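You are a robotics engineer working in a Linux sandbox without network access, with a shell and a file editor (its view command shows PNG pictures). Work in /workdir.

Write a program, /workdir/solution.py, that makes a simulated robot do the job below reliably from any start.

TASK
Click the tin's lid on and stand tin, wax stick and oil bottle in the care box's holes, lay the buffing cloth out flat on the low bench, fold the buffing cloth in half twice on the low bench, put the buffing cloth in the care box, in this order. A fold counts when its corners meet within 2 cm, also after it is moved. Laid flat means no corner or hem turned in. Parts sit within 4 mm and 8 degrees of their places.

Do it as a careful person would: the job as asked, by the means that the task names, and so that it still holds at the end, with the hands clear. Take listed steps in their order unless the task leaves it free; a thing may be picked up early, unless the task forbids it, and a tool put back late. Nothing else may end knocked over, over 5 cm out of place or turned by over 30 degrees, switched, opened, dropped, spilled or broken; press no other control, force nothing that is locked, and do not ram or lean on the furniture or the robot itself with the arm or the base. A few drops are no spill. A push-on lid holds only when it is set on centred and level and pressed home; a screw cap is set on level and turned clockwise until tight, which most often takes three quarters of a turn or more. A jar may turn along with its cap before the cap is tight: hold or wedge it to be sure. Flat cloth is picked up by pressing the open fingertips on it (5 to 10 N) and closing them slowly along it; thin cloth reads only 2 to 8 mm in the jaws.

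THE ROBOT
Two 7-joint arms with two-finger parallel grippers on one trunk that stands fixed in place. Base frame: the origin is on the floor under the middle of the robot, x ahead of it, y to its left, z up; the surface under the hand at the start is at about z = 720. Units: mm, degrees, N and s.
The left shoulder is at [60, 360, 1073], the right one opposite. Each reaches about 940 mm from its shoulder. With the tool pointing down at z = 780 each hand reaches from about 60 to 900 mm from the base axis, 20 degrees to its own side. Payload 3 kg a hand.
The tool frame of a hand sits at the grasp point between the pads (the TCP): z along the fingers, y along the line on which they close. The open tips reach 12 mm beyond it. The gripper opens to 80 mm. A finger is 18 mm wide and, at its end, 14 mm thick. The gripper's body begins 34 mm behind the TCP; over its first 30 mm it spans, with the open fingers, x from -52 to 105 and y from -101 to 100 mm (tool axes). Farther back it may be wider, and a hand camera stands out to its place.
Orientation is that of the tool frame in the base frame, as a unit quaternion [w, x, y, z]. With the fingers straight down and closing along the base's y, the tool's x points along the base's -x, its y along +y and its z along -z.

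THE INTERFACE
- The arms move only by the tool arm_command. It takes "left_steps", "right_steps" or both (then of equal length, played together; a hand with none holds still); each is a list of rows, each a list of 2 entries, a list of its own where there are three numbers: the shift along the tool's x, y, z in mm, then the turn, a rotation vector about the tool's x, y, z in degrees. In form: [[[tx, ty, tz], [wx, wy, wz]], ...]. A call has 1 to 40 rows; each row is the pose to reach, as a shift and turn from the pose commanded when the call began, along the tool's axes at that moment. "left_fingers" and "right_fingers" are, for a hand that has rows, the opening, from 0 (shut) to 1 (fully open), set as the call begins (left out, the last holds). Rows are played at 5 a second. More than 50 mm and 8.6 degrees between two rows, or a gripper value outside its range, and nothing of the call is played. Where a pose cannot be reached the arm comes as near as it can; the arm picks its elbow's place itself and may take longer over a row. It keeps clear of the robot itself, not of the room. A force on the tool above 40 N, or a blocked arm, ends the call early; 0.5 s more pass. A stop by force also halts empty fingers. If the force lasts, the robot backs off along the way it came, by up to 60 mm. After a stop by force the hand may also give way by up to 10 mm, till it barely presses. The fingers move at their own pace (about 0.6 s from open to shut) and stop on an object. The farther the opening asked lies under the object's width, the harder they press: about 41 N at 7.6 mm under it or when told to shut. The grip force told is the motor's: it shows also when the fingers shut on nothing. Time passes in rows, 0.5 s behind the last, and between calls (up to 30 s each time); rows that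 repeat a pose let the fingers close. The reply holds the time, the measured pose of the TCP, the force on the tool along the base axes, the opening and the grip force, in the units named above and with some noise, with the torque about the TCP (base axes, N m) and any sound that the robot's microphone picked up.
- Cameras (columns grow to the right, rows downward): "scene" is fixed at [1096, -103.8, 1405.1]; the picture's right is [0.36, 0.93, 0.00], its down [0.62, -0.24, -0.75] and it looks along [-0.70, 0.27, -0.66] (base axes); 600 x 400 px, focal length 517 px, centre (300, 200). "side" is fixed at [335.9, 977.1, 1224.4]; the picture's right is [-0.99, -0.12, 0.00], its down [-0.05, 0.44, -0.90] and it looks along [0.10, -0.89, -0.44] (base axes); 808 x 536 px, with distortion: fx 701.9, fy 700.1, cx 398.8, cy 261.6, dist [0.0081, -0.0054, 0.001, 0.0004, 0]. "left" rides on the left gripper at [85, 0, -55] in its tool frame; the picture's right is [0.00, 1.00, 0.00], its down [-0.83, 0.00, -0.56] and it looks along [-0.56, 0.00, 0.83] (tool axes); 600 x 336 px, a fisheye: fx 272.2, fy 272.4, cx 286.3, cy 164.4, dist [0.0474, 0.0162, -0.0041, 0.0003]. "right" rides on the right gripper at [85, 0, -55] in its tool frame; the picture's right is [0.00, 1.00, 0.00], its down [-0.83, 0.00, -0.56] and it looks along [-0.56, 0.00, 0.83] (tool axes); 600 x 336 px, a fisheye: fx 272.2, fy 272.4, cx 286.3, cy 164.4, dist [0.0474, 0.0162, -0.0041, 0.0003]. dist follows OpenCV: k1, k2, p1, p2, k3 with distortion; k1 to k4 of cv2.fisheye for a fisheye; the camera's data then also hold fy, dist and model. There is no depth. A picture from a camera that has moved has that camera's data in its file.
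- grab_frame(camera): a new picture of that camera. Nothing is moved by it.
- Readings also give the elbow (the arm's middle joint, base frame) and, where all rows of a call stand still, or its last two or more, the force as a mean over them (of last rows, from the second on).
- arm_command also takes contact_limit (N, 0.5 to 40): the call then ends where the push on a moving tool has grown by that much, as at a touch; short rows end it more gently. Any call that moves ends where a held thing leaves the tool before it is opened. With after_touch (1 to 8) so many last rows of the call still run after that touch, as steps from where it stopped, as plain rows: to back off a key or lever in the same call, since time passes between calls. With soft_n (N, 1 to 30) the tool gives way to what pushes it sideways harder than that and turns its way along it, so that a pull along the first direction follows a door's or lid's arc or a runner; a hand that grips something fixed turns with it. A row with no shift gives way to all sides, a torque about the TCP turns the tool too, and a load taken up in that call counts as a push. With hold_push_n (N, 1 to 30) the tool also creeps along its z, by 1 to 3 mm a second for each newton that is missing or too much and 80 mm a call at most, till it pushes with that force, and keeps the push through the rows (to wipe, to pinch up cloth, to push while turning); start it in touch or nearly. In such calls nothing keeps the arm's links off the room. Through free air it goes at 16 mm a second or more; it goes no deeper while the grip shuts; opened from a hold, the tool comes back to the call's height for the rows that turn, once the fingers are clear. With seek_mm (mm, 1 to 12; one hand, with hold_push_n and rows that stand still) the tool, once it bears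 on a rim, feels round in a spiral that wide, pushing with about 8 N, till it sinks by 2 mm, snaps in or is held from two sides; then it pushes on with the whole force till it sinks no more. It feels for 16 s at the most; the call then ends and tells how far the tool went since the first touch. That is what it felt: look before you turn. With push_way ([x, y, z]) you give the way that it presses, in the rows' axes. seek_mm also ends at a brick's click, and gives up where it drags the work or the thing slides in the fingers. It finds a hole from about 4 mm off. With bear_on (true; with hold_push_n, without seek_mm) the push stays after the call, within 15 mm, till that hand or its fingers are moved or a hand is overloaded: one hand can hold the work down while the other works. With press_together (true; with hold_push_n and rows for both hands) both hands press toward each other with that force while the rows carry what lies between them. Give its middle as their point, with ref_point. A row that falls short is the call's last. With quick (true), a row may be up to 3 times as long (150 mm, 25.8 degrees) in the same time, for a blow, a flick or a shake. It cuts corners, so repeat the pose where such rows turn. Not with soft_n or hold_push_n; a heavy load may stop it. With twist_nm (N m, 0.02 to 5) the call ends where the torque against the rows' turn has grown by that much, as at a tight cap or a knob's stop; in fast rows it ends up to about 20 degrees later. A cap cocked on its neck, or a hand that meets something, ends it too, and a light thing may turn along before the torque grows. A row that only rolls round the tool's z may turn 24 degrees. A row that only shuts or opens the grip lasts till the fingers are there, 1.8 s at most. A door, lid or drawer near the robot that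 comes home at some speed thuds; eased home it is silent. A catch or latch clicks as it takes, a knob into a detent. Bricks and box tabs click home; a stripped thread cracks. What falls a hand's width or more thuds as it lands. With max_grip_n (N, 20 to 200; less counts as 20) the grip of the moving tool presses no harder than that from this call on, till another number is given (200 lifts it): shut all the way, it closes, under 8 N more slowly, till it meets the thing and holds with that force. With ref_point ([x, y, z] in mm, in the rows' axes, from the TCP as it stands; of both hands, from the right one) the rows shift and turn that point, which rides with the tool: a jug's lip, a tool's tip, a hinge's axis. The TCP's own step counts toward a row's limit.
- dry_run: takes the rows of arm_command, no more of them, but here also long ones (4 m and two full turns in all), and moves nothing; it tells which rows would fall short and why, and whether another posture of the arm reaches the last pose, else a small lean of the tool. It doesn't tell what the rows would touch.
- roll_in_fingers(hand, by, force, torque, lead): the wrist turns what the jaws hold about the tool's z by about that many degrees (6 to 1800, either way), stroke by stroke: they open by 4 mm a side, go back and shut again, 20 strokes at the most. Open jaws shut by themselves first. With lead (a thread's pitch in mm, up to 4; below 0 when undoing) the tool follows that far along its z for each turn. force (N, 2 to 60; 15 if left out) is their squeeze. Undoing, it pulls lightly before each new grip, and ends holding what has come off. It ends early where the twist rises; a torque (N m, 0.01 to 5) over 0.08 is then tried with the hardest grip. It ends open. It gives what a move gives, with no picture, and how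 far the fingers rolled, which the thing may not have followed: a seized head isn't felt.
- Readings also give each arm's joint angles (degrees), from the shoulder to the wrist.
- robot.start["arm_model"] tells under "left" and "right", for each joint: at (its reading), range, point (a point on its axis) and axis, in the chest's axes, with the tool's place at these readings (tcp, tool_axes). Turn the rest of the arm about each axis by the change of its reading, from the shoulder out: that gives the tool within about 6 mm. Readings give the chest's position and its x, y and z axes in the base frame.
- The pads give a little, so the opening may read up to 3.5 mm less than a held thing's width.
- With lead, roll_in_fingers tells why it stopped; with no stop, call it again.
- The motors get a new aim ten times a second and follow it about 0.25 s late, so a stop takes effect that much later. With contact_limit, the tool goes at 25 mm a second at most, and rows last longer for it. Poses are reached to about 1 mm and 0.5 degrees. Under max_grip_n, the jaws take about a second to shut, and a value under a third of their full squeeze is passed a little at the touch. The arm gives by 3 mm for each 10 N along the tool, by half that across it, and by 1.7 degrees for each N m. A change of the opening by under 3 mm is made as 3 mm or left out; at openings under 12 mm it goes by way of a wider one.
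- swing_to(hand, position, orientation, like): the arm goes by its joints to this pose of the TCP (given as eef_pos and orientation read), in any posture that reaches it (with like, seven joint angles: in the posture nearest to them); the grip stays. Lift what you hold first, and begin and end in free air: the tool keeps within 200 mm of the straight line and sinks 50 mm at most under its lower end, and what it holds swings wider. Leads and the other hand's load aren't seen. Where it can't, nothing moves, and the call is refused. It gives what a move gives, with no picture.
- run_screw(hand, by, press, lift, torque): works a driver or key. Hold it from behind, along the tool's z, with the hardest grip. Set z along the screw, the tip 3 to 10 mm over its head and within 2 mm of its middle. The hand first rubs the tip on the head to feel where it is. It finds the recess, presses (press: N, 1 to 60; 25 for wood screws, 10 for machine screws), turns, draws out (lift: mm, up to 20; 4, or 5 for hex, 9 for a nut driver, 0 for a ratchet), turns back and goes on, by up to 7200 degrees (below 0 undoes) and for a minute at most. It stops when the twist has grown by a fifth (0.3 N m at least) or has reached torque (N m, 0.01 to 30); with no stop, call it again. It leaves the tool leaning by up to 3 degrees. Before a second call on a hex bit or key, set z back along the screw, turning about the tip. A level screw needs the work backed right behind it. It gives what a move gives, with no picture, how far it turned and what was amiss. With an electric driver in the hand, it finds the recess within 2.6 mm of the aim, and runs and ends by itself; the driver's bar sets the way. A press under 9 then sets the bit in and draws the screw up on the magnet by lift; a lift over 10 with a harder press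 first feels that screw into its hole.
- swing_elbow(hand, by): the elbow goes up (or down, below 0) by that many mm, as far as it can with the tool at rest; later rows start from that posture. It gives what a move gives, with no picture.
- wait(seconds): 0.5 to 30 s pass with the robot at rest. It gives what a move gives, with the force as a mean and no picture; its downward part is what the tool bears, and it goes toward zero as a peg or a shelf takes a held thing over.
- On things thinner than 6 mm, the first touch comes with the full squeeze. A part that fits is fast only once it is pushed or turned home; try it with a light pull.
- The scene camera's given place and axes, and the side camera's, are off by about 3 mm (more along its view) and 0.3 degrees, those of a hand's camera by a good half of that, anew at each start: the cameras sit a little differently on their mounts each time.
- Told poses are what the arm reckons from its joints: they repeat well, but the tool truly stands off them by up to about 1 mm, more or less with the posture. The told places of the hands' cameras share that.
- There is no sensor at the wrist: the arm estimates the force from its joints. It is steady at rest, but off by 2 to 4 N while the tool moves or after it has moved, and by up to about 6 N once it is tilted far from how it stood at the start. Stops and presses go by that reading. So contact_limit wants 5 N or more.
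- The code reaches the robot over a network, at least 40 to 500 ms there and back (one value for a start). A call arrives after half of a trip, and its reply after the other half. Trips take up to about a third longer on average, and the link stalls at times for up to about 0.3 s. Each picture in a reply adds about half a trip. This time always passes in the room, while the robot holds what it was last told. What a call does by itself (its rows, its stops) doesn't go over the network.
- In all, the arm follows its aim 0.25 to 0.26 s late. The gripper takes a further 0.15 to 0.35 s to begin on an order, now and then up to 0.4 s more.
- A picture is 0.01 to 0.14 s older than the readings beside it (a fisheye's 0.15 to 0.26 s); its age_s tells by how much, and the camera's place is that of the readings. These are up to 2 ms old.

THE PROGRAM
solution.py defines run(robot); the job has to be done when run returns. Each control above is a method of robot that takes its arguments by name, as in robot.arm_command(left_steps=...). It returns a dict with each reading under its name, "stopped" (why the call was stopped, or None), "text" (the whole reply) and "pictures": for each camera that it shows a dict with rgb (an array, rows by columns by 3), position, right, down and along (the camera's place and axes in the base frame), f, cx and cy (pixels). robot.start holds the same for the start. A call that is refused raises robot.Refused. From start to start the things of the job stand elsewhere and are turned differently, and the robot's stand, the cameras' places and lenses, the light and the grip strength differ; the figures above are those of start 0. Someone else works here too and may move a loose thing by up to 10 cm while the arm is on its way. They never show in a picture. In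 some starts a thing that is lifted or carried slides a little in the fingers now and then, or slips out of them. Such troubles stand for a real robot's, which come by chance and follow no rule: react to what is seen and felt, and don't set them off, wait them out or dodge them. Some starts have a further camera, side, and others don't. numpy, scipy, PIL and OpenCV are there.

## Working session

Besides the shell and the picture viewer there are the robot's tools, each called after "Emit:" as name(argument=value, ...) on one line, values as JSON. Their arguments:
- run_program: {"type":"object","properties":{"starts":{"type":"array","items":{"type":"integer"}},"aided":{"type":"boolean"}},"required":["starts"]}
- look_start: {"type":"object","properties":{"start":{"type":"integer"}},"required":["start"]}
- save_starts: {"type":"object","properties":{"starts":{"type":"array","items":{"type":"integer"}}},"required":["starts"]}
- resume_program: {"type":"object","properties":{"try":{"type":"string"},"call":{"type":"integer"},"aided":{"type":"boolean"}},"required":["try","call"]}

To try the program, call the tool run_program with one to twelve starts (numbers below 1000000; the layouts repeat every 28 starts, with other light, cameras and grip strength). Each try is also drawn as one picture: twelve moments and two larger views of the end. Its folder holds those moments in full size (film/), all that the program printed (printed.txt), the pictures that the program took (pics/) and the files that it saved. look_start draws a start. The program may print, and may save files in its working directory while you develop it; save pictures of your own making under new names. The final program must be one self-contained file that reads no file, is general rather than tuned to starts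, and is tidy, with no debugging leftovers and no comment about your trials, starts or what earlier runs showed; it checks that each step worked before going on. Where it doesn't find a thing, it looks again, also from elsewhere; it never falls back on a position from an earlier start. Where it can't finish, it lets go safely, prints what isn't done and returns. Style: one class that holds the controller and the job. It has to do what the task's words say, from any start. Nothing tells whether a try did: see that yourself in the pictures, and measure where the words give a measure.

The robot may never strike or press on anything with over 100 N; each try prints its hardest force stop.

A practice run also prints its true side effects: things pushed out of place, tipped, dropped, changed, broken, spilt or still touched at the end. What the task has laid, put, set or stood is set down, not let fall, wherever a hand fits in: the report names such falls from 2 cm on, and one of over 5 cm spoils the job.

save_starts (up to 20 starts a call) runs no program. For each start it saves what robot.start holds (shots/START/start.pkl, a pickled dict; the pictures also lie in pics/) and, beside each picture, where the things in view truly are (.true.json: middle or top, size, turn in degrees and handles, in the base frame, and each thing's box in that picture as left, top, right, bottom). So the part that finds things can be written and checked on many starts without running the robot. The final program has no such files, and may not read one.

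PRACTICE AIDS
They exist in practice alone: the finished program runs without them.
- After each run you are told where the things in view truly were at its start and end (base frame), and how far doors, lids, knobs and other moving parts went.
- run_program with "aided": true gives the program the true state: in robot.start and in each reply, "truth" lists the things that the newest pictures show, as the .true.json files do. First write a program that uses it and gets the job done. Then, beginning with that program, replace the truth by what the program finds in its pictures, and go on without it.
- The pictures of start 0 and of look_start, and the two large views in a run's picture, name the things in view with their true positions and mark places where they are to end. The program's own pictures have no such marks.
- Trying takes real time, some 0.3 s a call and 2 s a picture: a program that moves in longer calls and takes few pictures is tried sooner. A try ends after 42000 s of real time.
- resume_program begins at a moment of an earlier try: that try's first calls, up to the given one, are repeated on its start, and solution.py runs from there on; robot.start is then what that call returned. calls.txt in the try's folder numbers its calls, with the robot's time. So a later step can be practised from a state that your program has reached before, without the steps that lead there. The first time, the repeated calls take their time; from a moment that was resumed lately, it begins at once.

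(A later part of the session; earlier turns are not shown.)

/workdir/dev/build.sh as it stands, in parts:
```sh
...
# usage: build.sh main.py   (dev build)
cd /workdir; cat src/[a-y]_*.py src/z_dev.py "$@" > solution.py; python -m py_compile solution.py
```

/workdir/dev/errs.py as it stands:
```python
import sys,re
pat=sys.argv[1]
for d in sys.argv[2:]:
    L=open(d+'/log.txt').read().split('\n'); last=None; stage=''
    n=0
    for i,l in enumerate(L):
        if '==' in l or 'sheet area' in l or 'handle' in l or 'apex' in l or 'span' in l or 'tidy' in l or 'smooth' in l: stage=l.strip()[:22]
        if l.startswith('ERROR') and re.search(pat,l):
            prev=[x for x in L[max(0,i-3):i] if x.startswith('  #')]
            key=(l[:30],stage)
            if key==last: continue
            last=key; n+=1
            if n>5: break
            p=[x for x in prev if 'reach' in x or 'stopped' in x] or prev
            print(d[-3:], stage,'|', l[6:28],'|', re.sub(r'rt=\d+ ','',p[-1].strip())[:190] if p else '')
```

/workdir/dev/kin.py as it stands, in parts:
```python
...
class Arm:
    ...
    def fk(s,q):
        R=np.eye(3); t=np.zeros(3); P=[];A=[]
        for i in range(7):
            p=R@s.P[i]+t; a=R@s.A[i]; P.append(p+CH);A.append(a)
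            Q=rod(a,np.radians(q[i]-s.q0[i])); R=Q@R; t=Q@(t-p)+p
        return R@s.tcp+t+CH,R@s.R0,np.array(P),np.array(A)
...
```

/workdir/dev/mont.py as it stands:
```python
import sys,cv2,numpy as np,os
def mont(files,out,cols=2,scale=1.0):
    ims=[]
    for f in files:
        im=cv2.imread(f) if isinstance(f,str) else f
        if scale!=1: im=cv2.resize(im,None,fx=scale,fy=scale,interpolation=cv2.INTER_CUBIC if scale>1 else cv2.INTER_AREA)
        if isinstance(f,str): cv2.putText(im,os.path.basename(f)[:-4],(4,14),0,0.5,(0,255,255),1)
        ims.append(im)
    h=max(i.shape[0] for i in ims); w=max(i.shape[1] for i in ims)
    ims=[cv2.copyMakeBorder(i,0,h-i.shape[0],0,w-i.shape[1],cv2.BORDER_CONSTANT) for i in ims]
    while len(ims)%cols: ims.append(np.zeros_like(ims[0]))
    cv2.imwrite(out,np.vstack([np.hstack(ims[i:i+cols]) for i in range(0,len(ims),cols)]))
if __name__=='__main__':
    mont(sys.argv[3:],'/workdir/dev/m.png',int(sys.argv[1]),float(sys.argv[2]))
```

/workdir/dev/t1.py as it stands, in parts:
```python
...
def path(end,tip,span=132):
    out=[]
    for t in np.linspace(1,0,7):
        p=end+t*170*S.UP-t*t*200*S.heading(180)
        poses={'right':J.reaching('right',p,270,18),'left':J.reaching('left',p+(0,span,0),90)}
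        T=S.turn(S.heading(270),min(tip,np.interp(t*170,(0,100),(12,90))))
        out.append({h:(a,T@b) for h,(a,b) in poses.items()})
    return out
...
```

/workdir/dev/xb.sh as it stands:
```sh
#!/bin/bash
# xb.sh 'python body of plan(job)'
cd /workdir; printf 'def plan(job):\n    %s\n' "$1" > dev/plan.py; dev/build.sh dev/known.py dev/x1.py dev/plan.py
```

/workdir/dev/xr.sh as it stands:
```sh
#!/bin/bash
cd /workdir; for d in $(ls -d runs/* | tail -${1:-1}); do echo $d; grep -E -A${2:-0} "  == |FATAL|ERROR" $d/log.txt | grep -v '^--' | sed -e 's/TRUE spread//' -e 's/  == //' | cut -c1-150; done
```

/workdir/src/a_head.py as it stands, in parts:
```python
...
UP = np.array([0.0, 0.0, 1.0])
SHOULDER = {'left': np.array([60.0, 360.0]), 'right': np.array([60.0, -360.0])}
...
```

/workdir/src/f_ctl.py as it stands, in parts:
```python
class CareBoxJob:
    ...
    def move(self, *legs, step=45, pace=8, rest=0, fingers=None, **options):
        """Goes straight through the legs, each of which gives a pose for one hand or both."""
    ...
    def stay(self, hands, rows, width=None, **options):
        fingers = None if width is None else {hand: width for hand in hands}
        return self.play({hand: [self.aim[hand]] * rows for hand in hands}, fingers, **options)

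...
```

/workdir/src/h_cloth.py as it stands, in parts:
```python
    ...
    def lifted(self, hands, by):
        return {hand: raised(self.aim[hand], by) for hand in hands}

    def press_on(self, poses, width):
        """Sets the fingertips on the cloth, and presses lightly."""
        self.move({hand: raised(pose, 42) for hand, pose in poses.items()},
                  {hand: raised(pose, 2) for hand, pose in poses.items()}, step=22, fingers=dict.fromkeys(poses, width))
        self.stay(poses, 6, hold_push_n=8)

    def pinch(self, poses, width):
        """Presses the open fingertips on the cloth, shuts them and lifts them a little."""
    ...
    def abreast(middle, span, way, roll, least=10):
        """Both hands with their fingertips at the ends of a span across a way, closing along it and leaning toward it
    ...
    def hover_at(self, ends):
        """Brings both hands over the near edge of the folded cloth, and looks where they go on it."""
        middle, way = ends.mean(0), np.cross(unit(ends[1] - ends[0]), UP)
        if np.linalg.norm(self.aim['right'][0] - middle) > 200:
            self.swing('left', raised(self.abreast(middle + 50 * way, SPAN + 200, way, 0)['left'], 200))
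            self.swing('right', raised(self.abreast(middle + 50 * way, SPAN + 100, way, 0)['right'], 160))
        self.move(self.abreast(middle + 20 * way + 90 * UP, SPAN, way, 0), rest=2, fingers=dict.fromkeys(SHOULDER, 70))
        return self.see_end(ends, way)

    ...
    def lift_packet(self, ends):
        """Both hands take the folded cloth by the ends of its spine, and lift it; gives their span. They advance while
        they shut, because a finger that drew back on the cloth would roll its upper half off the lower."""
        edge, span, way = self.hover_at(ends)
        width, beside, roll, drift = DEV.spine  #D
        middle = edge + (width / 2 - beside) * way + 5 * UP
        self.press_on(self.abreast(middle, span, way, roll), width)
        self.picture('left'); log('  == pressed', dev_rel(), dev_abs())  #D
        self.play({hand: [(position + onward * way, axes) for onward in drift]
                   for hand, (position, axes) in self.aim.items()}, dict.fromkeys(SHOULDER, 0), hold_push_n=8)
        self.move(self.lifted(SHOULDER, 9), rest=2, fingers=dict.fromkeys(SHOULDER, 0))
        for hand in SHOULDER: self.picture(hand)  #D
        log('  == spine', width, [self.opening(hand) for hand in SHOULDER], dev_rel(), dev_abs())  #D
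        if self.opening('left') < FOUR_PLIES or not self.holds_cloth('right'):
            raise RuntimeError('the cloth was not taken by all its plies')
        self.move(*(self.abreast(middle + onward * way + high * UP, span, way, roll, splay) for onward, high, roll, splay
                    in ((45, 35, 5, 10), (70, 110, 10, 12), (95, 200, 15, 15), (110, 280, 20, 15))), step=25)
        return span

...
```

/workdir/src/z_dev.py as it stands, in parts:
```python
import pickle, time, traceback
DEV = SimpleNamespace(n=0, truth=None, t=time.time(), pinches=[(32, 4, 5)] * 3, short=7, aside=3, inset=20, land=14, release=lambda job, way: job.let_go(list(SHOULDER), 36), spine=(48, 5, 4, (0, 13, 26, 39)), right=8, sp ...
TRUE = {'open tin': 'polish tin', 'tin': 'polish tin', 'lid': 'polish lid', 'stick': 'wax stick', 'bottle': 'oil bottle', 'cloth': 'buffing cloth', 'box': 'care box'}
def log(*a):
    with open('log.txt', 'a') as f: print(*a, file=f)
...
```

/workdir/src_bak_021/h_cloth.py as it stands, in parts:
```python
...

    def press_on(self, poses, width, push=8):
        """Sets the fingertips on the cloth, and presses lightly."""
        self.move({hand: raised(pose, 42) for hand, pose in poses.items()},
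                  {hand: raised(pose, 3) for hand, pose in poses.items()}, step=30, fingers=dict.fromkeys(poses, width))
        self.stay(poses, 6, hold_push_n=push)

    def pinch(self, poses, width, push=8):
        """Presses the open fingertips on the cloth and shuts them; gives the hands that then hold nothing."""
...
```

```bash
cd /workdir && dev/xr.sh 5 | cut -c1-150; grep -E "hold_p" runs/080*/log.txt | cut -c1-170
```

```text
runs/079_start213
runs/079_start230
runs/079_start234
runs/079_start239
runs/080_start234
folded 350.0 [173. 351. 173. 363.] stray 4 TRUE open 0.51 top 733 sides [6, 355, 8, 353] diag [355, 353] z [2, 1, 1, 8]
grip 32 [2.6, 2.2]  334 / 335 [[0, 0, 24], [0, -6, 21], [334, 0, 1], [332, 4, 7]] top 750
left behind -1.00  285 / 291 [[0, 0, 64], [-1, -7, 60], [284, -1, 1], [282, 3, 7]] top 788
drawn [365. 203. 929.] [572. 296. 723.] [[366, 296, 933], [365, 290, 930], [572, 296, 721], [570, 299, 728]]
over  12 / 20 [[0, 0, 18], [-1, -7, 16], [9, -4, 1], [9, -1, 2]] top 741
folded 175.0 [178. 178. 177. 175.] stray 4  9 / 14 [[0, 0, 6], [-6, -7, 15], [-6, -4, 1], [-7, 0, 4]] top 737
spread 7.9
pressed  9 / 14 [[0, 0, 6], [-6, -7, 15], [-6, -4, 1], [-7, 0, 4]] top 737 [[583, 302, 726], [577, 295, 735], [577, 298, 721], [576, 302, 724]]
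spine 48 [4.5, 3.8]  26 / 29 [[0, 0, 7], [-18, 0, 15], [7, -7, 1], [5, -3, 7]] top 758 [[607, 306, 727], [589, 306, 735], [614, 299, 721], [612, 303, 
hanging [4.5, 3.8]  16 / 45 [[0, 0, 147], [4, 1, 163], [-11, -4, 121], [-2, -2, 127]] top 1032
down  28 / 31 [[0, 0, 29], [-12, -1, 38], [16, -1, 24], [15, -4, 34]] top 779
folded 175.0 [175. 185. 177. 180.] stray 6  28 / 31 [[0, 0, 29], [-12, -2, 38], [16, -2, 24], [15, -5, 33]] top 761
spread 26.5
hung [1.9, 79.7]  135 / 351 [[0, 0, 440], [7, 17, 601], [1, 78, 327], [-93, -19, 267]] top 1399 #79
  #10 l t=329.7 rt=32 n=6 hold_p at [357. 272. 735.] err [ 0.4 -0.7 -3.3] 0.2 F [-2.  3.  7.] op 32.0 J [18, 24, 2, 168, 8, -17, -79]  
  #10 r t=329.7 rt=32 n=6 hold_p at [355. 133. 736.] err [ 0.2  0.8 -1.8] 0.5 F [-0. -2.  6.] op 31.7 J [67, 39, -5, 124, 27, 6, -53]  
  #11 l t=331.3 rt=40 n=2 hold_p at [357. 271. 739.] err [ 0.2 -0.4  4. ] 0.4 F [-1. -1. 12.] op 4.2 J [18, 24, 2, 168, 8, -17, -79]  
  #11 r t=331.3 rt=40 n=2 hold_p at [357. 134. 742.] err [1.6 1.4 6.1] 0.6 F [ 3.  0. 11.] op 2.6 J [68, 38, -5, 124, 27, 6, -52]  
  #40 l t=374.2 rt=157 n=6 hold_p at [422. 262. 737.] err [ 0.5 -0.5 -7.8] 0.4 F [0. 2. 1.] op 48.0 J [13, 26, -9, 152, -56, -4, -23]  
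  #40 r t=374.2 rt=157 n=6 hold_p at [436. 118. 736.] err [ 1.5  1.6 -8.7] 0.6 F [-1. -3.  7.] op 48.6 J [61, 42, -7, 116, 33, 14, -71]  
  #42 l t=380.5 rt=190 n=4 hold_p at [461. 265. 736.] err [-0.2 -1.1 -1.2] 0.1 F [-3. -1. 11.] op 4.5 J [2, 28, 2, 147, -52, 2, -30]  
  #42 r t=380.5 rt=190 n=4 hold_p at [474. 122. 737.] err [-1.2  0.5  0.8] 0.5 F [-0.  1.  3.] op 3.8 J [58, 45, -7, 110, 31, 17, -71]  
  #75 l t=435.2 rt=429 n=6 hold_p at [ 544. -232.  759.] err [ 1.1 -0.7 -1.8] 0.2 F [-3.  4.  8.] op 40.0 J [46, 65, 8, 62, -8, 53, 54]  
  #76 l t=437.4 rt=445 n=2 hold_p at [ 543. -232.  759.] err [-0.2  0.2  0.1] 0.4 F [-0.  1.  8.] op 1.9 J [46, 65, 7, 63, -8, 53, 54]  
```

```bash
cd /workdir && python - <<'E'
import re
p='src/h_cloth.py'; s=open(p).read()
s=s.replace('''    def press_on(self, poses, width):
        """Sets the fingertips on the cloth, and presses lightly."""''','''    def press_on(self, poses, width, push=8):
        """Sets the fingertips on the cloth, and presses lightly."""''')
s=s.replace('''        self.stay(poses, 6, hold_push_n=8)

    def pinch''','''        self.stay(poses, 6, hold_push_n=push)

    def pinch''')
s=s.replace('''        width, beside, roll, drift = DEV.spine  #D
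        middle = edge + (width / 2 - beside) * way + 5 * UP
        self.press_on(self.abreast(middle, span, way, roll), width)
''','''        width, beside, roll, drift, push = DEV.spine  #D
        middle = edge + (width / 2 - beside) * way + 2 * UP
        self.press_on(self.abreast(middle, span, way, roll), width, push)
        self.stay(SHOULDER, 4, hold_push_n=push)
''')
s=s.replace("dict.fromkeys(SHOULDER, 0), hold_push_n=8)\n        self.move(self.lifted(SHOULDER, 9)","dict.fromkeys(SHOULDER, 0), hold_push_n=push)\n        self.move(self.lifted(SHOULDER, 9)")
open(p,'w').write(s)
p='src/z_dev.py'; s=open(p).read()
s=s.replace("spine=(48, 5, 4, (0, 13, 26, 39))","spine=(48, 5, 3.5, (0, 12, 24, 32), 10)").replace("short=7,","short=3,")
open(p,'w').write(s)
E
dev/xb.sh 'c = job.fold_again(strip(job)); job.put_in_box(c)'; python dev/names.py
```

```text
missing attrs set() unused methods set()
unused globals {'run', 'packet', 'limit', 'snap'}
```

Emit:
resume_program(try="072_start234", call=190, aided=true)

```text
start 234: the program ran to its end; ended at 328 s after 9 calls; force stops 0; side effects: none; picture: runs/081_start234/film.png
truly, at the start (base frame, mm): polish tin middle [349.0, 40.0, 754.0], turned -90.0 degrees; wax stick middle [495.0, 38.0, 768.0], turned -82.0 degrees; oil bottle middle [550.0, 38.0, 783.0], turned -90.0 degrees; polish lid middle [438.0, 38.0, 743.0], turned -90.0 degrees; buffing cloth middle [452.0, 263.0, 739.0], its own corners [[443.0, 410.0, 727.0], [459.0, 253.0, 721.0], [439.0, 156.0, 721.0], [382.0, 284.0, 721.0]], 25% lying open; low bench top [583.0, 240.0, 720.0], turned -90.0 degrees; care box top [450.0, -219.0, 743.0], turned -90.0 degrees; care box middle [450.0, -180.0, 757.0], turned -90.0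 degrees; care kit board middle [450.0, -130.0, 735.0], turned -90.0 degrees
truly, at the end (base frame, mm): polish tin middle [385.0, -66.0, 760.0], turned -108.0 degrees; wax stick middle [461.0, -65.0, 774.0], turned -90.0 degrees; oil bottle middle [521.0, -65.0, 789.0], turned -90.0 degrees; polish lid middle [385.0, -66.0, 775.0], turned -109.0 degrees; buffing cloth middle [524.0, 208.0, 723.0], its own corners [[346.0, 294.0, 722.0], [346.0, 288.0, 721.0], [701.0, 289.0, 721.0], [699.0, 293.0, 728.0]], 51% lying open; low bench top [583.0, 240.0, 720.0], turned -90.0 degrees; care box top [450.0, -219.0, 743.0], turned -90.0 degrees; care kit board middle [450.0, -130.0, 735.0], turned -90.0 degrees; care box middle [450.0, -180.0, 757.0], turned -90.0 degrees; folded orange t-shirt middle [476.0, 703.0, 729.0], turned -91.0 degrees
```

```bash
cd /workdir && tail -20 runs/081*/log.txt | cut -c1-220
```

```text
  #6 r t=325.6 rt=15 n=6  at [360. 132. 824.] err [-0.1 -0.4 -0.6] 0.1 F [ 1. -2.  1.] op 69.8 J [68, 26, -8, 126, 24, 20, -49]  
  #7 picture right see_edge 
     cloth [[346, 294, 722], [346, 288, 721], [701, 289, 721], [699, 293, 728]] top 733.0 open 0.51
    corner [344. 126.] angle 87 [1.3 1.6]
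    end [344. 126. 723.] edge [344. 134. 723.] [[346, 294, 722], [346, 288, 721], [701, 289, 721], [699, 293, 728]]
  #8 picture left see_edge 
     cloth [[346, 294, 722], [346, 288, 721], [701, 289, 721], [699, 293, 728]] top 733.0 open 0.51
    corner [347. 292.] angle 91 [2. 1.]
    end [347. 292. 723.] edge [345. 272. 723.] [[346, 294, 722], [346, 288, 721], [701, 289, 721], [699, 293, 728]]
  #9 l t=327.5 rt=20 n=5  at [362. 274. 806.] err [ 5.5  1.7 67.5] 3.4 F [0. 1. 1.] op 32.0 J [38, 3, -19, 171, 8, 4, -80] stopped in row 3 (left hand): the arm was blocked (arm near the other arm); the commanded pose is
  #9 r t=327.5 rt=20 n=5  at [359. 132. 805.] err [ 4.3  0.6 67.2] 3.1 F [ 0. -0.  1.] op 31.7 J [70, 29, -9, 126, 25, 17, -50] stopped in row 3 (left hand): the arm was blocked (arm near the other arm); the commanded po
FATAL aised(pose, 2) for hand, pose in poses.items()}, step=22, fingers=dict.fromkeys(poses, width))
              ^^^^^^^^^^^^^^^^^^^^^^^^^^^^^^^^^^^^^^^^^^^^^^^^^^^^^^^^^^^^^^^^^^^^^^^^^^^^^^^^^^^^^^^^^^^^^^^^^^^^^^
  File "solution.py", line 623, in move
    return self.play({hand: path[1:] + path[-1:] * rest for hand, path in paths.items()}, fingers, **options)
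           ~~~~~~~~~^^^^^^^^^^^^^^^^^^^^^^^^^^^^^^^^^^^^^^^^^^^^^^^^^^^^^^^^^^^^^^^^^^^^^^^^^^^^^^^^^^^^^^^^^
  File "solution.py", line 612, in play
    raise RuntimeError(stopped or 'an arm fell short')
RuntimeError: stopped in row 3 (left hand): the arm was blocked (arm near the other arm); the commanded pose is now the measured one
```

```bash
cd /workdir && grep -E "^  #[0-9] [lr] " runs/081*/log.txt | cut -c1-400; echo; grep -E "^  #[0-9] [lr] " runs/080*/log.txt | cut -c1-160; grep -E " end " runs/080*/log.txt | head -2
```

```text
  #2 l t=319.5 rt=4 n=3  at [ 523.  137. 1044.] err [ 0.3 -0.5 -0.4] 0.1 F [-0.  3. -2.] op 80.0 J [16, 8, 21, 113, -29, 83, -43]  
  #4 l t=322.0 rt=9 n=1 swing at [398. 374. 936.] err [-0.6 -0.1  0.7] 0.3 F [2. 2. 2.] op 80.0 J [28, -28, -36, 165, -25, 40, -77]  
  #5 r t=323.8 rt=12 n=1 swing at [388.  82. 895.] err [-0.2  0.1  0.3] 0.2 F [-0. -0.  1.] op 24.0 J [67, 14, -14, 132, 20, 27, -51]  
  #6 l t=325.6 rt=15 n=6  at [365. 275. 825.] err [-0.6  0.1 -0.4] 0.5 F [0. 1. 2.] op 69.8 J [47, -2, -33, 170, -5, 12, -74]  
  #6 r t=325.6 rt=15 n=6  at [360. 132. 824.] err [-0.1 -0.4 -0.6] 0.1 F [ 1. -2.  1.] op 69.8 J [68, 26, -8, 126, 24, 20, -49]  
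  #9 l t=327.5 rt=20 n=5  at [362. 274. 806.] err [ 5.5  1.7 67.5] 3.4 F [0. 1. 1.] op 32.0 J [38, 3, -19, 171, 8, 4, -80] stopped in row 3 (left hand): the arm was blocked (arm near the other arm); the commanded pose is now the measured one 
  #9 r t=327.5 rt=20 n=5  at [359. 132. 805.] err [ 4.3  0.6 67.2] 3.1 F [ 0. -0.  1.] op 31.7 J [70, 29, -9, 126, 25, 17, -50] stopped in row 3 (left hand): the arm was blocked (arm near the other arm); the commanded pose is now the measured one 

  #2 l t=319.4 rt=5 n=3  at [ 523.  137. 1044.] err [ 0.3 -0.5 -0.4] 0.1 F [-0.  3. -2.] op 80.0 J [16, 8, 21, 113, -29, 83, -43]  
  #4 l t=322.0 rt=11 n=1 swing at [398. 374. 935.] err [-0.5  0.   0.3] 0.2 F [2. 2. 2.] op 80.0 J [28, -27, -35, 165, -24, 41, -77]  
  #5 r t=323.8 rt=14 n=1 swing at [389.  82. 894.] err [ 0.2  0.  -0.3] 0.4 F [-0. -0.  1.] op 24.0 J [68, 14, -14, 132, 20, 27, -51]  
  #6 l t=325.6 rt=16 n=6  at [366. 274. 825.] err [ 0.1 -0.3  0.1] 0.2 F [-0.  1.  1.] op 69.8 J [46, -2, -32, 170, -6, 12, -72]  
  #6 r t=325.6 rt=16 n=6  at [360. 133. 825.] err [-0.5 -0.1  0.2] 0.3 F [ 0. -2.  1.] op 69.8 J [68, 26, -8, 126, 24, 20, -49]  
  #9 l t=327.9 rt=24 n=5  at [356. 271. 738.] err [-0.4 -1.  -0.4] 0.1 F [1. 1. 2.] op 32.0 J [18, 24, 2, 168, 9, -17, -79]  
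  #9 r t=327.9 rt=24 n=5  at [355. 132. 738.] err [0.4 0.1 0.4] 0.5 F [ 1. -0.  0.] op 31.7 J [68, 39, -5, 124, 27, 6, -53]  
    end [344. 126. 723.] edge [344. 134. 723.] [[346, 294, 722], [346, 288, 721], [701, 289, 721], [699, 293, 728]]
    end [347. 292. 723.] edge [345. 272. 723.] [[346, 294, 722], [346, 288, 721], [701, 289, 721], [699, 293, 728]]
```

```bash
cd /workdir && cat dev/kin.py | head -80; python dev/errs.py "near the other" runs/0[6-8]* | cut -c1-200 | head -30
```

```text
import numpy as np, pickle
from scipy.spatial.transform import Rotation as Rot
d=pickle.load(open('/workdir/shots/0/start.pkl','rb'))
CH=np.array([0,0,1073.0])
DOWN = np.diag([-1.0, 1.0, -1.0])
def rz(d): return Rot.from_euler('z', d, degrees=True).as_matrix()
def ry(d): return Rot.from_euler('y', d, degrees=True).as_matrix()
def rx(d): return Rot.from_euler('x', d, degrees=True).as_matrix()
def rod(a,t):
    K=np.array([[0,-a[2],a[1]],[a[2],0,-a[0]],[-a[1],a[0],0]]); return np.eye(3)+np.sin(t)*K+(1-np.cos(t))*K@K
class Arm:
    def __init__(s,h):
        m=d['arm_model'][h]; s.q0=np.array(m['at']); s.lim=np.array(m['range']); s.P=np.array(m['point']); s.A=np.array(m['axis']); s.A/=np.linalg.norm(s.A,axis=1)[:,None]
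        s.tcp=np.array(m['tcp']); s.R0=Rot.from_matrix(np.array(m['tool_axes']).T).as_matrix()
    def fk(s,q):
        R=np.eye(3); t=np.zeros(3); P=[];A=[]
        for i in range(7):
            p=R@s.P[i]+t; a=R@s.A[i]; P.append(p+CH);A.append(a)
            Q=rod(a,np.radians(q[i]-s.q0[i])); R=Q@R; t=Q@(t-p)+p
        return R@s.tcp+t+CH,R@s.R0,np.array(P),np.array(A)
    def ik(s,p,R,q,it=60,w=0.02):
        q=np.array(q,float)
        mid=s.lim.mean(1); half=(s.lim[:,1]-s.lim[:,0])/2
        for k in range(it):
            p0,R0,P,A=s.fk(q)
            e=np.r_[p-p0,200*Rot.from_matrix(R@R0.T).as_rotvec()]
            if k>3 and np.linalg.norm(e)<0.1: break
            J=np.vstack([np.cross(A,p0-P).T,200*A.T])
            u=(q-mid)/half
            W=np.diag(np.clip(1-u**8,0.01,1))
            Ji=W@J.T@np.linalg.inv(J@W@J.T+100*np.eye(6))
            dq=Ji@e+(np.eye(7)-Ji@J)@(-w*u**5)*(k<it-15)
            dq*=min(1,0.2/max(np.abs(dq).max(),1e-9))
            q=np.clip(q+np.degrees(dq),s.lim[:,0],s.lim[:,1])
        p0,R0,P,A=s.fk(q)
        return q,np.linalg.norm(p-p0),np.degrees(Rot.from_matrix(R@R0.T).magnitude())
    def move(s,q,p,R,verbose=True,name=''):
        p=np.array(p,float); p0,R0,_,_=s.fk(q); rv=Rot.from_matrix(R0.T@R).as_rotvec()
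        n=int(max(np.linalg.norm(p-p0)/40,np.degrees(np.linalg.norm(rv))/8))+1; worst=0; zmin=1e9
        for t in np.arange(1,n+1)/n:
            q,e,a=s.ik(p0+(p-p0)*t,R0@Rot.from_rotvec(rv*t).as_matrix(),q,it=25); worst=max(worst,e+a*3); zmin=min(zmin,s.fk(q)[2][3:,2].min())
        P=s.fk(q)[2]
        if verbose: print(name,'q',q.round().astype(int),'err %.1f %.1f worst %.1f'%(e,a,worst),'elbow',P[3].round(),'wrist',P[4].round(),'zmin %.0f'%zmin,'marg %.0f'%min((q-s.lim[:,0]).min(),(s.lim[:,1]-q).min()))
        return q
def frame(z,x):
    z=np.array(z,float); z/=np.linalg.norm(z); x=np.array(x,float); x-=z*(x@z); x/=np.linalg.norm(x)
    return np.column_stack([x,np.cross(z,x),z])
L=Arm('left');Rr=Arm('right')
if __name__=='__main__':
    print(L.fk([4.8, 29.5, 1.3, 139.5, -3.4, 10.8, 9.4])[0], Rr.fk([49.4, 20.5, 5.3, 124.8, -3.3, 34.8, 57.1])[0])
    def hz(az,el=0): return [np.cos(np.radians(az))*np.cos(np.radians(el)),np.sin(np.radians(az))*np.cos(np.radians(el)),np.sin(np.radians(el))]
    for az in (30,45,60,90):
      for nm,x in (('camup',[0,0,1]),('camdown',[0,0,-1])):
        q=Rr.move(Rr.q0,[500,200,1000],frame(hz(az),x),name=f'R az{az} {nm}')
        q=Rr.move(q,[500,200,1450],frame(hz(az),x),name=f'   high')
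    for az in (-10,-45,-60,-90):
      for nm,x in (('camup',[0,0,1]),('camdown',[0,0,-1])):
        q=L.move(L.q0,[600,100,1000],frame(hz(az),x),name=f'L az{az} {nm}')Traceback (most recent call last):
  File "/workdir/dev/errs.py", line 4, in <module>
    L=open(d+'/log.txt').read().split('\n'); last=None; stage=''
      ~~~~^^^^^^^^^^^^^^
FileNotFoundError: [Errno 2] No such file or directory: 'runs/070_start213/log.txt'
```

```bash
cd /workdir && grep -l "near the other" runs/*/log.txt | tr '\n' ' '; cat > dev/t_gap.py <<'E'
import sys,re,glob; sys.path.insert(0,'dev')
from kin import *
def segs(A,q):
    p,R,P,_=A.fk(q)
    w=P[5]; 
    j7=p-207*R[:,2]
    return {'fore':(P[3],w),'wr':(w,j7),'tool':(j7,p-100*R[:,2])}
def dist(a,b):
    t=np.linspace(0,1,21)[:,None]; X=a[0]+t*(a[1]-a[0]); Y=b[0]+t*(b[1]-b[0])
    return np.linalg.norm(X[:,None]-Y,axis=2).min()
def gap(ql,qr):
    a,b=segs(L,ql),segs(Rr,qr)
    return sorted((round(dist(a[i],b[j])),i,j) for i in a for j in b)[:3]
for f in sorted(glob.glob('runs/0[678]*/log.txt')):
    T=open(f).read().split('\n')
    for k,l in enumerate(T[:-1]):
        m=re.match(r'  #(\d+) l .* at \[(.*?)\].* J \[(.*?)\](.*)',l); n=re.match(r'  #(\d+) r .* at \[(.*?)\].* J \[(.*?)\]',T[k+1])
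        if m and n and m.group(1)==n.group(1):
            pl,pr=[np.array(x.group(2).split(),float) for x in (m,n)]
            if np.linalg.norm(pl-pr)>200: continue
            g=gap(*[np.array(x.group(3).split(','),float) for x in (m,n)])
            b='near the other' in m.group(4)
            if b or g[0][0]<int(sys.argv[1]): print(f[5:17],m.group(1),pl,pr,g,'BLOCK' if b else '')
E
python dev/t_gap.py 150 | cut -c1-170 | tail -40
```

```text
runs/021_start170/log.txt runs/021_start175/log.txt runs/021_start177/log.txt runs/022_start205/log.txt runs/075_start234/log.txt runs/081_start234/log.txt 072_start241 573 [576. 274. 742.] [578. 136. 740.] [(132, 'tool', 'tool'), (132, 'tool', 'wr'), (132, 'wr', 'tool')] 
072_start241 576 [554. 274. 744.] [555. 136. 744.] [(133, 'tool', 'tool'), (134, 'tool', 'wr'), (134, 'wr', 'tool')] 
072_start241 577 [554. 274. 738.] [555. 136. 740.] [(144, 'tool', 'tool'), (144, 'tool', 'wr'), (144, 'wr', 'tool')] 
072_start241 578 [554. 274. 738.] [555. 136. 740.] [(135, 'tool', 'tool'), (135, 'tool', 'wr'), (135, 'wr', 'tool')] 
072_start241 579 [554. 274. 807.] [554. 136. 810.] [(140, 'tool', 'tool'), (141, 'wr', 'tool'), (142, 'tool', 'wr')] 
072_start241 580 [556. 280. 827.] [552. 140. 827.] [(142, 'tool', 'tool'), (142, 'tool', 'wr'), (142, 'wr', 'tool')] 
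072_start241 583 [550. 273. 743.] [544. 141. 744.] [(128, 'tool', 'tool'), (130, 'tool', 'wr'), (130, 'wr', 'tool')] 
072_start241 584 [550. 273. 735.] [544. 141. 734.] [(139, 'tool', 'tool'), (139, 'tool', 'wr'), (139, 'wr', 'tool')] 
072_start241 585 [577. 271. 736.] [570. 140. 734.] [(137, 'tool', 'tool'), (137, 'tool', 'wr'), (137, 'wr', 'tool')] 
072_start241 586 [576. 271. 741.] [570. 140. 740.] [(136, 'tool', 'tool'), (136, 'tool', 'wr'), (136, 'wr', 'tool')] 
072_start241 589 [605. 272. 941.] [601. 138. 940.] [(132, 'tool', 'tool'), (132, 'tool', 'wr'), (132, 'wr', 'tool')] 
072_start241 590 [ 634. -154. 1022.] [ 634. -287. 1021.] [(137, 'tool', 'tool'), (137, 'tool', 'wr'), (137, 'wr', 'tool')] 
072_start241 592 [ 633. -156.  941.] [ 634. -288.  930.] [(132, 'tool', 'tool'), (132, 'tool', 'wr'), (132, 'wr', 'tool')] 
072_start241 593 [ 633. -155.  941.] [ 634. -287.  929.] [(132, 'tool', 'tool'), (132, 'tool', 'wr'), (132, 'wr', 'tool')] 
074_start234 9 [357. 270. 738.] [356. 140. 738.] [(138, 'tool', 'tool'), (147, 'wr', 'tool'), (148, 'tool', 'wr')] 
074_start234 10 [358. 270. 735.] [356. 140. 736.] [(142, 'tool', 'tool'), (152, 'wr', 'tool'), (153, 'tool', 'wr')] 
074_start234 11 [359. 270. 739.] [357. 142. 739.] [(136, 'tool', 'tool'), (146, 'wr', 'tool'), (148, 'tool', 'wr')] 
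075_start234 9 [364. 274. 816.] [362. 135. 817.] [(146, 'tool', 'tool'), (157, 'wr', 'tool'), (158, 'tool', 'wr')] BLOCK
076_start234 19 [368. 274. 952.] [366. 138. 952.] [(149, 'tool', 'tool'), (165, 'wr', 'tool'), (167, 'tool', 'wr')] 
077_start234 15 [407. 271. 792.] [406. 137. 791.] [(148, 'tool', 'tool'), (166, 'wr', 'tool'), (167, 'tool', 'wr')] 
077_start234 19 [367. 271. 951.] [366. 136. 950.] [(148, 'tool', 'tool'), (163, 'wr', 'tool'), (164, 'tool', 'wr')] 
077_start234 21 [506. 260. 805.] [506. 126. 804.] [(149, 'tool', 'tool'), (165, 'wr', 'tool'), (168, 'tool', 'wr')] 
077_start234 24 [566. 259. 747.] [576. 126. 748.] [(144, 'tool', 'tool'), (162, 'wr', 'tool'), (164, 'tool', 'wr')] 
077_start234 27 [566. 259. 747.] [577. 126. 749.] [(145, 'tool', 'tool'), (162, 'wr', 'tool'), (164, 'tool', 'wr')] 
077_start234 41 [415. 241. 743.] [430. 109. 744.] [(147, 'tool', 'tool'), (163, 'wr', 'tool'), (166, 'tool', 'wr')] 
077_start234 42 [416. 241. 736.] [431. 110. 737.] [(142, 'tool', 'tool'), (158, 'wr', 'tool'), (160, 'tool', 'wr')] 
077_start234 45 [416. 242. 742.] [431. 112. 741.] [(143, 'tool', 'tool'), (162, 'tool', 'wr'), (162, 'wr', 'tool')] 
077_start234 48 [ 522.  252. 1021.] [ 536.  121. 1022.] [(138, 'tool', 'tool'), (154, 'wr', 'tool'), (159, 'tool', 'wr')] 
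077_start234 49 [ 584. -159. 1020.] [ 582. -290. 1021.] [(147, 'tool', 'tool'), (165, 'wr', 'tool'), (167, 'tool', 'wr')] 
077_start234 53 [ 583. -159.  987.] [ 583. -289.  985.] [(149, 'tool', 'tool'), (164, 'wr', 'tool'), (166, 'tool', 'wr')] 
078_start234 9 [355. 272. 738.] [355. 139. 739.] [(148, 'tool', 'tool'), (164, 'wr', 'tool'), (168, 'tool', 'wr')] 
078_start234 12 [356. 272. 752.] [356. 140. 752.] [(147, 'tool', 'tool'), (165, 'wr', 'tool'), (168, 'tool', 'wr')] 
078_start234 15 [407. 271. 790.] [406. 138. 791.] [(149, 'tool', 'tool'), (166, 'wr', 'tool'), (168, 'tool', 'wr')] 
078_start234 60 [436. 271. 737.] [437. 136. 736.] [(149, 'tool', 'tool'), (165, 'wr', 'tool'), (167, 'tool', 'wr')] 
078_start234 72 [403. 269. 737.] [399. 140. 736.] [(144, 'tool', 'tool'), (161, 'wr', 'tool'), (164, 'tool', 'wr')] 
078_start234 74 [425. 268. 738.] [421. 140. 736.] [(138, 'tool', 'tool'), (156, 'wr', 'tool'), (157, 'tool', 'wr')] 
078_start234 75 [424. 268. 745.] [420. 139. 744.] [(147, 'tool', 'tool'), (164, 'wr', 'tool'), (165, 'tool', 'wr')] 
078_start234 78 [ 510.  266. 1022.] [ 505.  134. 1023.] [(144, 'tool', 'tool'), (161, 'wr', 'tool'), (164, 'tool', 'wr')] 
080_start234 11 [357. 271. 739.] [357. 134. 742.] [(149, 'tool', 'tool'), (166, 'wr', 'tool'), (171, 'tool', 'wr')] 
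081_start234 9 [362. 274. 806.] [359. 132. 805.] [(152, 'tool', 'tool'), (169, 'wr', 'tool'), (171, 'tool', 'wr')] BLOCK
```

```bash
cd /workdir && sed -i 's/self.move(self.abreast(middle + 20 \* way + 90 \* UP, SPAN, way, 0), rest=2/self.move(self.abreast(middle + 32 * way + 90 * UP, SPAN, way, 0), rest=2/' src/h_cloth.py && dev/xb.sh 'c = job.fold_again(strip(job)); job.put_in_box(c)'; grep -c "32 \* way" solution.py
```

```text
1
```

Emit:
resume_program(try="072_start234", call=190, aided=true)

```text
start 234: the program ran to its end; ended at 398 s after 53 calls; force stops 0; side effects: care cloth is still touched; picture: runs/082_start234/film.png
truly, at the start (base frame, mm): polish tin middle [349.0, 40.0, 754.0], turned -90.0 degrees; wax stick middle [495.0, 38.0, 768.0], turned -82.0 degrees; oil bottle middle [550.0, 38.0, 783.0], turned -90.0 degrees; polish lid middle [438.0, 38.0, 743.0], turned -90.0 degrees; buffing cloth middle [452.0, 263.0, 739.0], its own corners [[443.0, 410.0, 727.0], [459.0, 253.0, 721.0], [439.0, 156.0, 721.0], [382.0, 284.0, 721.0]], 25% lying open; low bench top [583.0, 240.0, 720.0], turned -90.0 degrees; care box top [450.0, -219.0, 743.0], turned -90.0 degrees; care box middle [450.0, -180.0, 757.0], turned -90.0 degrees; care kit board middle [450.0, -130.0, 735.0], turned -90.0 degrees
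truly, at the end (base frame, mm): polish tin middle [385.0, -66.0, 760.0], turned -108.0 degrees; wax stick middle [461.0, -65.0, 774.0], turned -90.0 degrees; oil bottle middle [521.0, -65.0, 789.0], turned -90.0 degrees; polish lid middle [385.0, -66.0, 775.0], turned -109.0 degrees; buffing cloth middle [590.0, -229.0, 876.0], its own corners [[613.0, -218.0, 749.0], [581.0, -144.0, 823.0], [583.0, -129.0, 799.0], [595.0, -209.0, 751.0]], 8% lying open; low bench top [583.0, 240.0, 720.0], turned -90.0 degrees; care box top [450.0, -219.0, 743.0], turned -90.0 degrees; care box middle [450.0, -180.0, 757.0], turned -90.0 degrees; care kit board middle [450.0, -130.0, 735.0], turned -90.0 degrees
truly, parts that move: first castor wheel turns from 0 (shut) to 360 (open) degrees: -0 at the start, -0 to -0 on the way, -0 at the end
```

```bash
cd /workdir && dev/xr.sh | cut -c1-190; grep -E "hold_p" $(ls -d runs/* | tail -1)/log.txt | cut -c1-110
```

```text
runs/082_start234
folded 350.0 [173. 351. 173. 363.] stray 4 TRUE open 0.51 top 733 sides [6, 355, 8, 353] diag [355, 353] z [2, 1, 1, 8]
grip 32 [2.6, 2.6]  344 / 345 [[0, 0, 24], [-1, -6, 22], [343, -6, 1], [341, -3, 8]] top 749
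left behind -1.00  293 / 299 [[0, 0, 62], [0, -6, 59], [293, -6, 1], [291, -3, 8]] top 788
drawn [365. 203. 929.] [578. 289. 723.] [[366, 294, 932], [365, 288, 929], [578, 288, 721], [576, 292, 728]]
drawn [365. 203. 941.] [569. 288. 723.] [[366, 294, 945], [365, 288, 942], [569, 288, 721], [567, 291, 728]]
over  8 / 17 [[0, 0, 17], [0, -7, 15], [6, -3, 1], [4, 0, 1]] top 745
folded 175.0 [181. 179. 171. 179.] stray 4  10 / 12 [[0, 0, 10], [-4, -6, 10], [-8, -2, 1], [-10, 1, 3]] top 740
spread 5.3
pressed  10 / 12 [[0, 0, 10], [-4, -6, 10], [-8, -2, 1], [-10, 1, 3]] top 738 [[582, 294, 730], [578, 288, 730], [574, 292, 721], [572, 295, 723]]
spine 48 [9.9, 3.8]  17 / 17 [[0, 0, 10], [-17, 0, 11], [-8, -2, 1], [-10, 1, 5]] top 750 [[612, 292, 730], [595, 292, 731], [604, 290, 721], [602, 29
hanging [9.9, 3.8]  95 / 104 [[0, 0, 83], [-30, 76, 147], [-30, 90, 123], [-19, 9, 85]] top 1031
FATAL ry: plan(job)
  #10 l t=331.1 rt=31 n=6 hold_p at [355. 272. 734.] err [-0.7 -0.  -3.5] 0.6 F [-0.  2.  9.] op 31.7 J [-2, 2
  #10 r t=331.1 rt=31 n=6 hold_p at [355. 131. 736.] err [ 0.1 -0.2 -2. ] 0.5 F [-0. -1.  8.] op 32.0 J [68, 3
  #11 l t=332.7 rt=40 n=2 hold_p at [355. 271. 739.] err [ 0.2 -0.9  4.3] 0.9 F [-0. -0. 11.] op 4.5 J [-3, 25
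  #11 r t=332.7 rt=40 n=2 hold_p at [356. 132. 739.] err [1.  1.1 3.6] 0.5 F [1. 2. 8.] op 2.6 J [68, 39, -5, 
  #42 l t=381.3 rt=217 n=6 hold_p at [423. 256. 735.] err [ 0.4  0.6 -7.2] 0.4 F [0. 2. 8.] op 48.0 J [18, 26,
  #42 r t=381.3 rt=217 n=6 hold_p at [439. 116. 736.] err [ 1.7  1.9 -6. ] 0.2 F [ 1. -4. 10.] op 48.3 J [61, 
  #43 l t=382.7 rt=230 n=4 hold_p at [423. 256. 735.] err [0. 0. 0.] 0.1 F [-0.  2. 10.] op 48.0 J [18, 26, -9
  #43 r t=382.7 rt=230 n=4 hold_p at [439. 116. 736.] err [0. 0. 0.] 0.0 F [ 1. -4.  9.] op 48.3 J [61, 42, -7
  #45 l t=385.3 rt=258 n=4 hold_p at [455. 258. 736.] err [-0.1 -1.1  1. ] 0.1 F [-2.  0.  8.] op 10.6 J [10, 
  #45 r t=385.3 rt=258 n=4 hold_p at [470. 120. 735.] err [-0.6  0.9 -0.8] 0.5 F [-2.  1.  7.] op 3.8 J [59, 4
```

```bash
cd /workdir && d=$(ls -d runs/* | tail -1); ls $d/*.pkl | tail -8 | tr '\n' ' '; cat dev/show.py | head -30; tail -5 $d/log.txt | cut -c1-200
```

```text
runs/082_start234/p032_overlook.pkl runs/082_start234/p035_overlook.pkl runs/082_start234/p039_see_edge.pkl runs/082_start234/p040_see_edge.pkl runs/082_start234/p044_lift_packet.pkl runs/082_start234/p047_lift_packet.pkl runs/082_start234/p048_lift_packet.pkl runs/082_start234/p052_put_in_box.pkl import sys,pickle,glob,os; sys.path.insert(0,'/workdir/dev')
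import numpy as np,cv2
from base1 import ortho,project
from mont import mont
def th(d,name):
    for t in d['truth'] or []:
        if t['name']==name and 'centre' in t: return t
def top(f,res=1.6,z=722,half=290):
    d=pickle.load(open(f,'rb')); t=th(d,'buffing cloth'); c=np.array(t['centre'])
    x0,y0=c[0]-half,c[1]-half
    o=ortho(d['pic'],x0,x0+2*half,y0,y0+2*half,z,res)[:,:,::-1].copy()
    for k in t['own_corners']: cv2.circle(o,(int((k[1]-y0)/res),int((k[0]-x0)/res)),3,(0,0,255),-1)
    cv2.putText(o,f.split('/')[-2][4:]+' '+os.path.basename(f)[1:-4]+' %.2f'%t['lies_open'],(3,14),0,0.5,(0,255,255),1)
    return o
def raw(f):
    d=pickle.load(open(f,'rb')); t=th(d,'buffing cloth'); o=d['pic']['rgb'][:,:,::-1].copy()
    if t:
      for k in project(d['pic'],np.array(t['own_corners'])): cv2.circle(o,tuple(int(v) for v in np.clip(k,-999,999)),2,(0,0,255),-1)
    cv2.putText(o,f.split('/')[-2][4:]+' '+os.path.basename(f)[1:-4],(3,14),0,0.5,(0,255,255),1)
    return o
if __name__=='__main__':
    mode,cols,sc=sys.argv[1],int(sys.argv[2]),float(sys.argv[3])
    mont([top(f,sc) if mode=='top' else raw(f) for f in sys.argv[4:]],'/workdir/dev/m.png',cols,1 if mode=='top' else sc)
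           ~~~~~~~~~^^^^^^^^^^^^^^^^^^^^^^^^^^^^^^^^^^^^^^^^^^^^^^^^^^^^^^^^^^^^^^^^^^^^^^^^^^^^^^^^^^^^^^^^^
  File "solution.py", line 612, in play
    raise RuntimeError(stopped or 'an arm fell short')
RuntimeError: an arm fell short
```

```bash
cd /workdir && d=$(ls -d runs/* | tail -1); python dev/show.py raw 2 1.3 $d/p044* $d/p047* $d/p048* $d/p052*; grep -E "^  #5[0-9] " $d/log.txt | cut -c1-330
```

```text
  #50 l t=393.8 rt=327 n=15  at [ 584. -152. 1022.] err [0.7 0.7 0.6] 0.3 F [-1.  1.  1.] op 9.9 J [20, 31, 34, 92, -46, 52, -16]  
  #50 r t=393.8 rt=327 n=15  at [ 585. -294. 1022.] err [1.4 1.8 1.7] 0.5 F [ 1.  1. -0.] op 3.8 J [56, -12, -50, 145, 14, 18, -101]  
  #51 l t=394.9 rt=336 n=1 elbow at [ 584. -152. 1021.] err [0.6 0.6 0.5] 0.3 F [-1. -0.  1.] op 9.9 J [26, 30, 25, 92, -41, 50, -18]  {'left hand out of reach, approached as far as the arm can': 'row 1'}
  #52 picture left put_in_box 
  #53 l t=397.7 rt=359 n=23  at [ 582. -152.  976.] err [185.    0.5 213.2] 25.1 F [-0. -0.  1.] op 9.9 J [27, 33, 24, 94, -44, 46, -15]  {'left hand out of reach, approached as far as the arm can': 'row 3 (row 3: the arm would meet the other arm; short by 10.0 mm and 0.0 degrees)'}
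  #53 r t=397.7 rt=359 n=23  at [ 585. -295.  966.] err [187.4   1.2 203.6] 25.1 F [0. 1. 2.] op 3.8 J [93, -44, -94, 141, -68, 26, -45]  {'left hand out of reach, approached as far as the arm can': 'row 3 (row 3: the arm would meet the other arm; short by 10.0 mm and 0.0 degrees)'}
```

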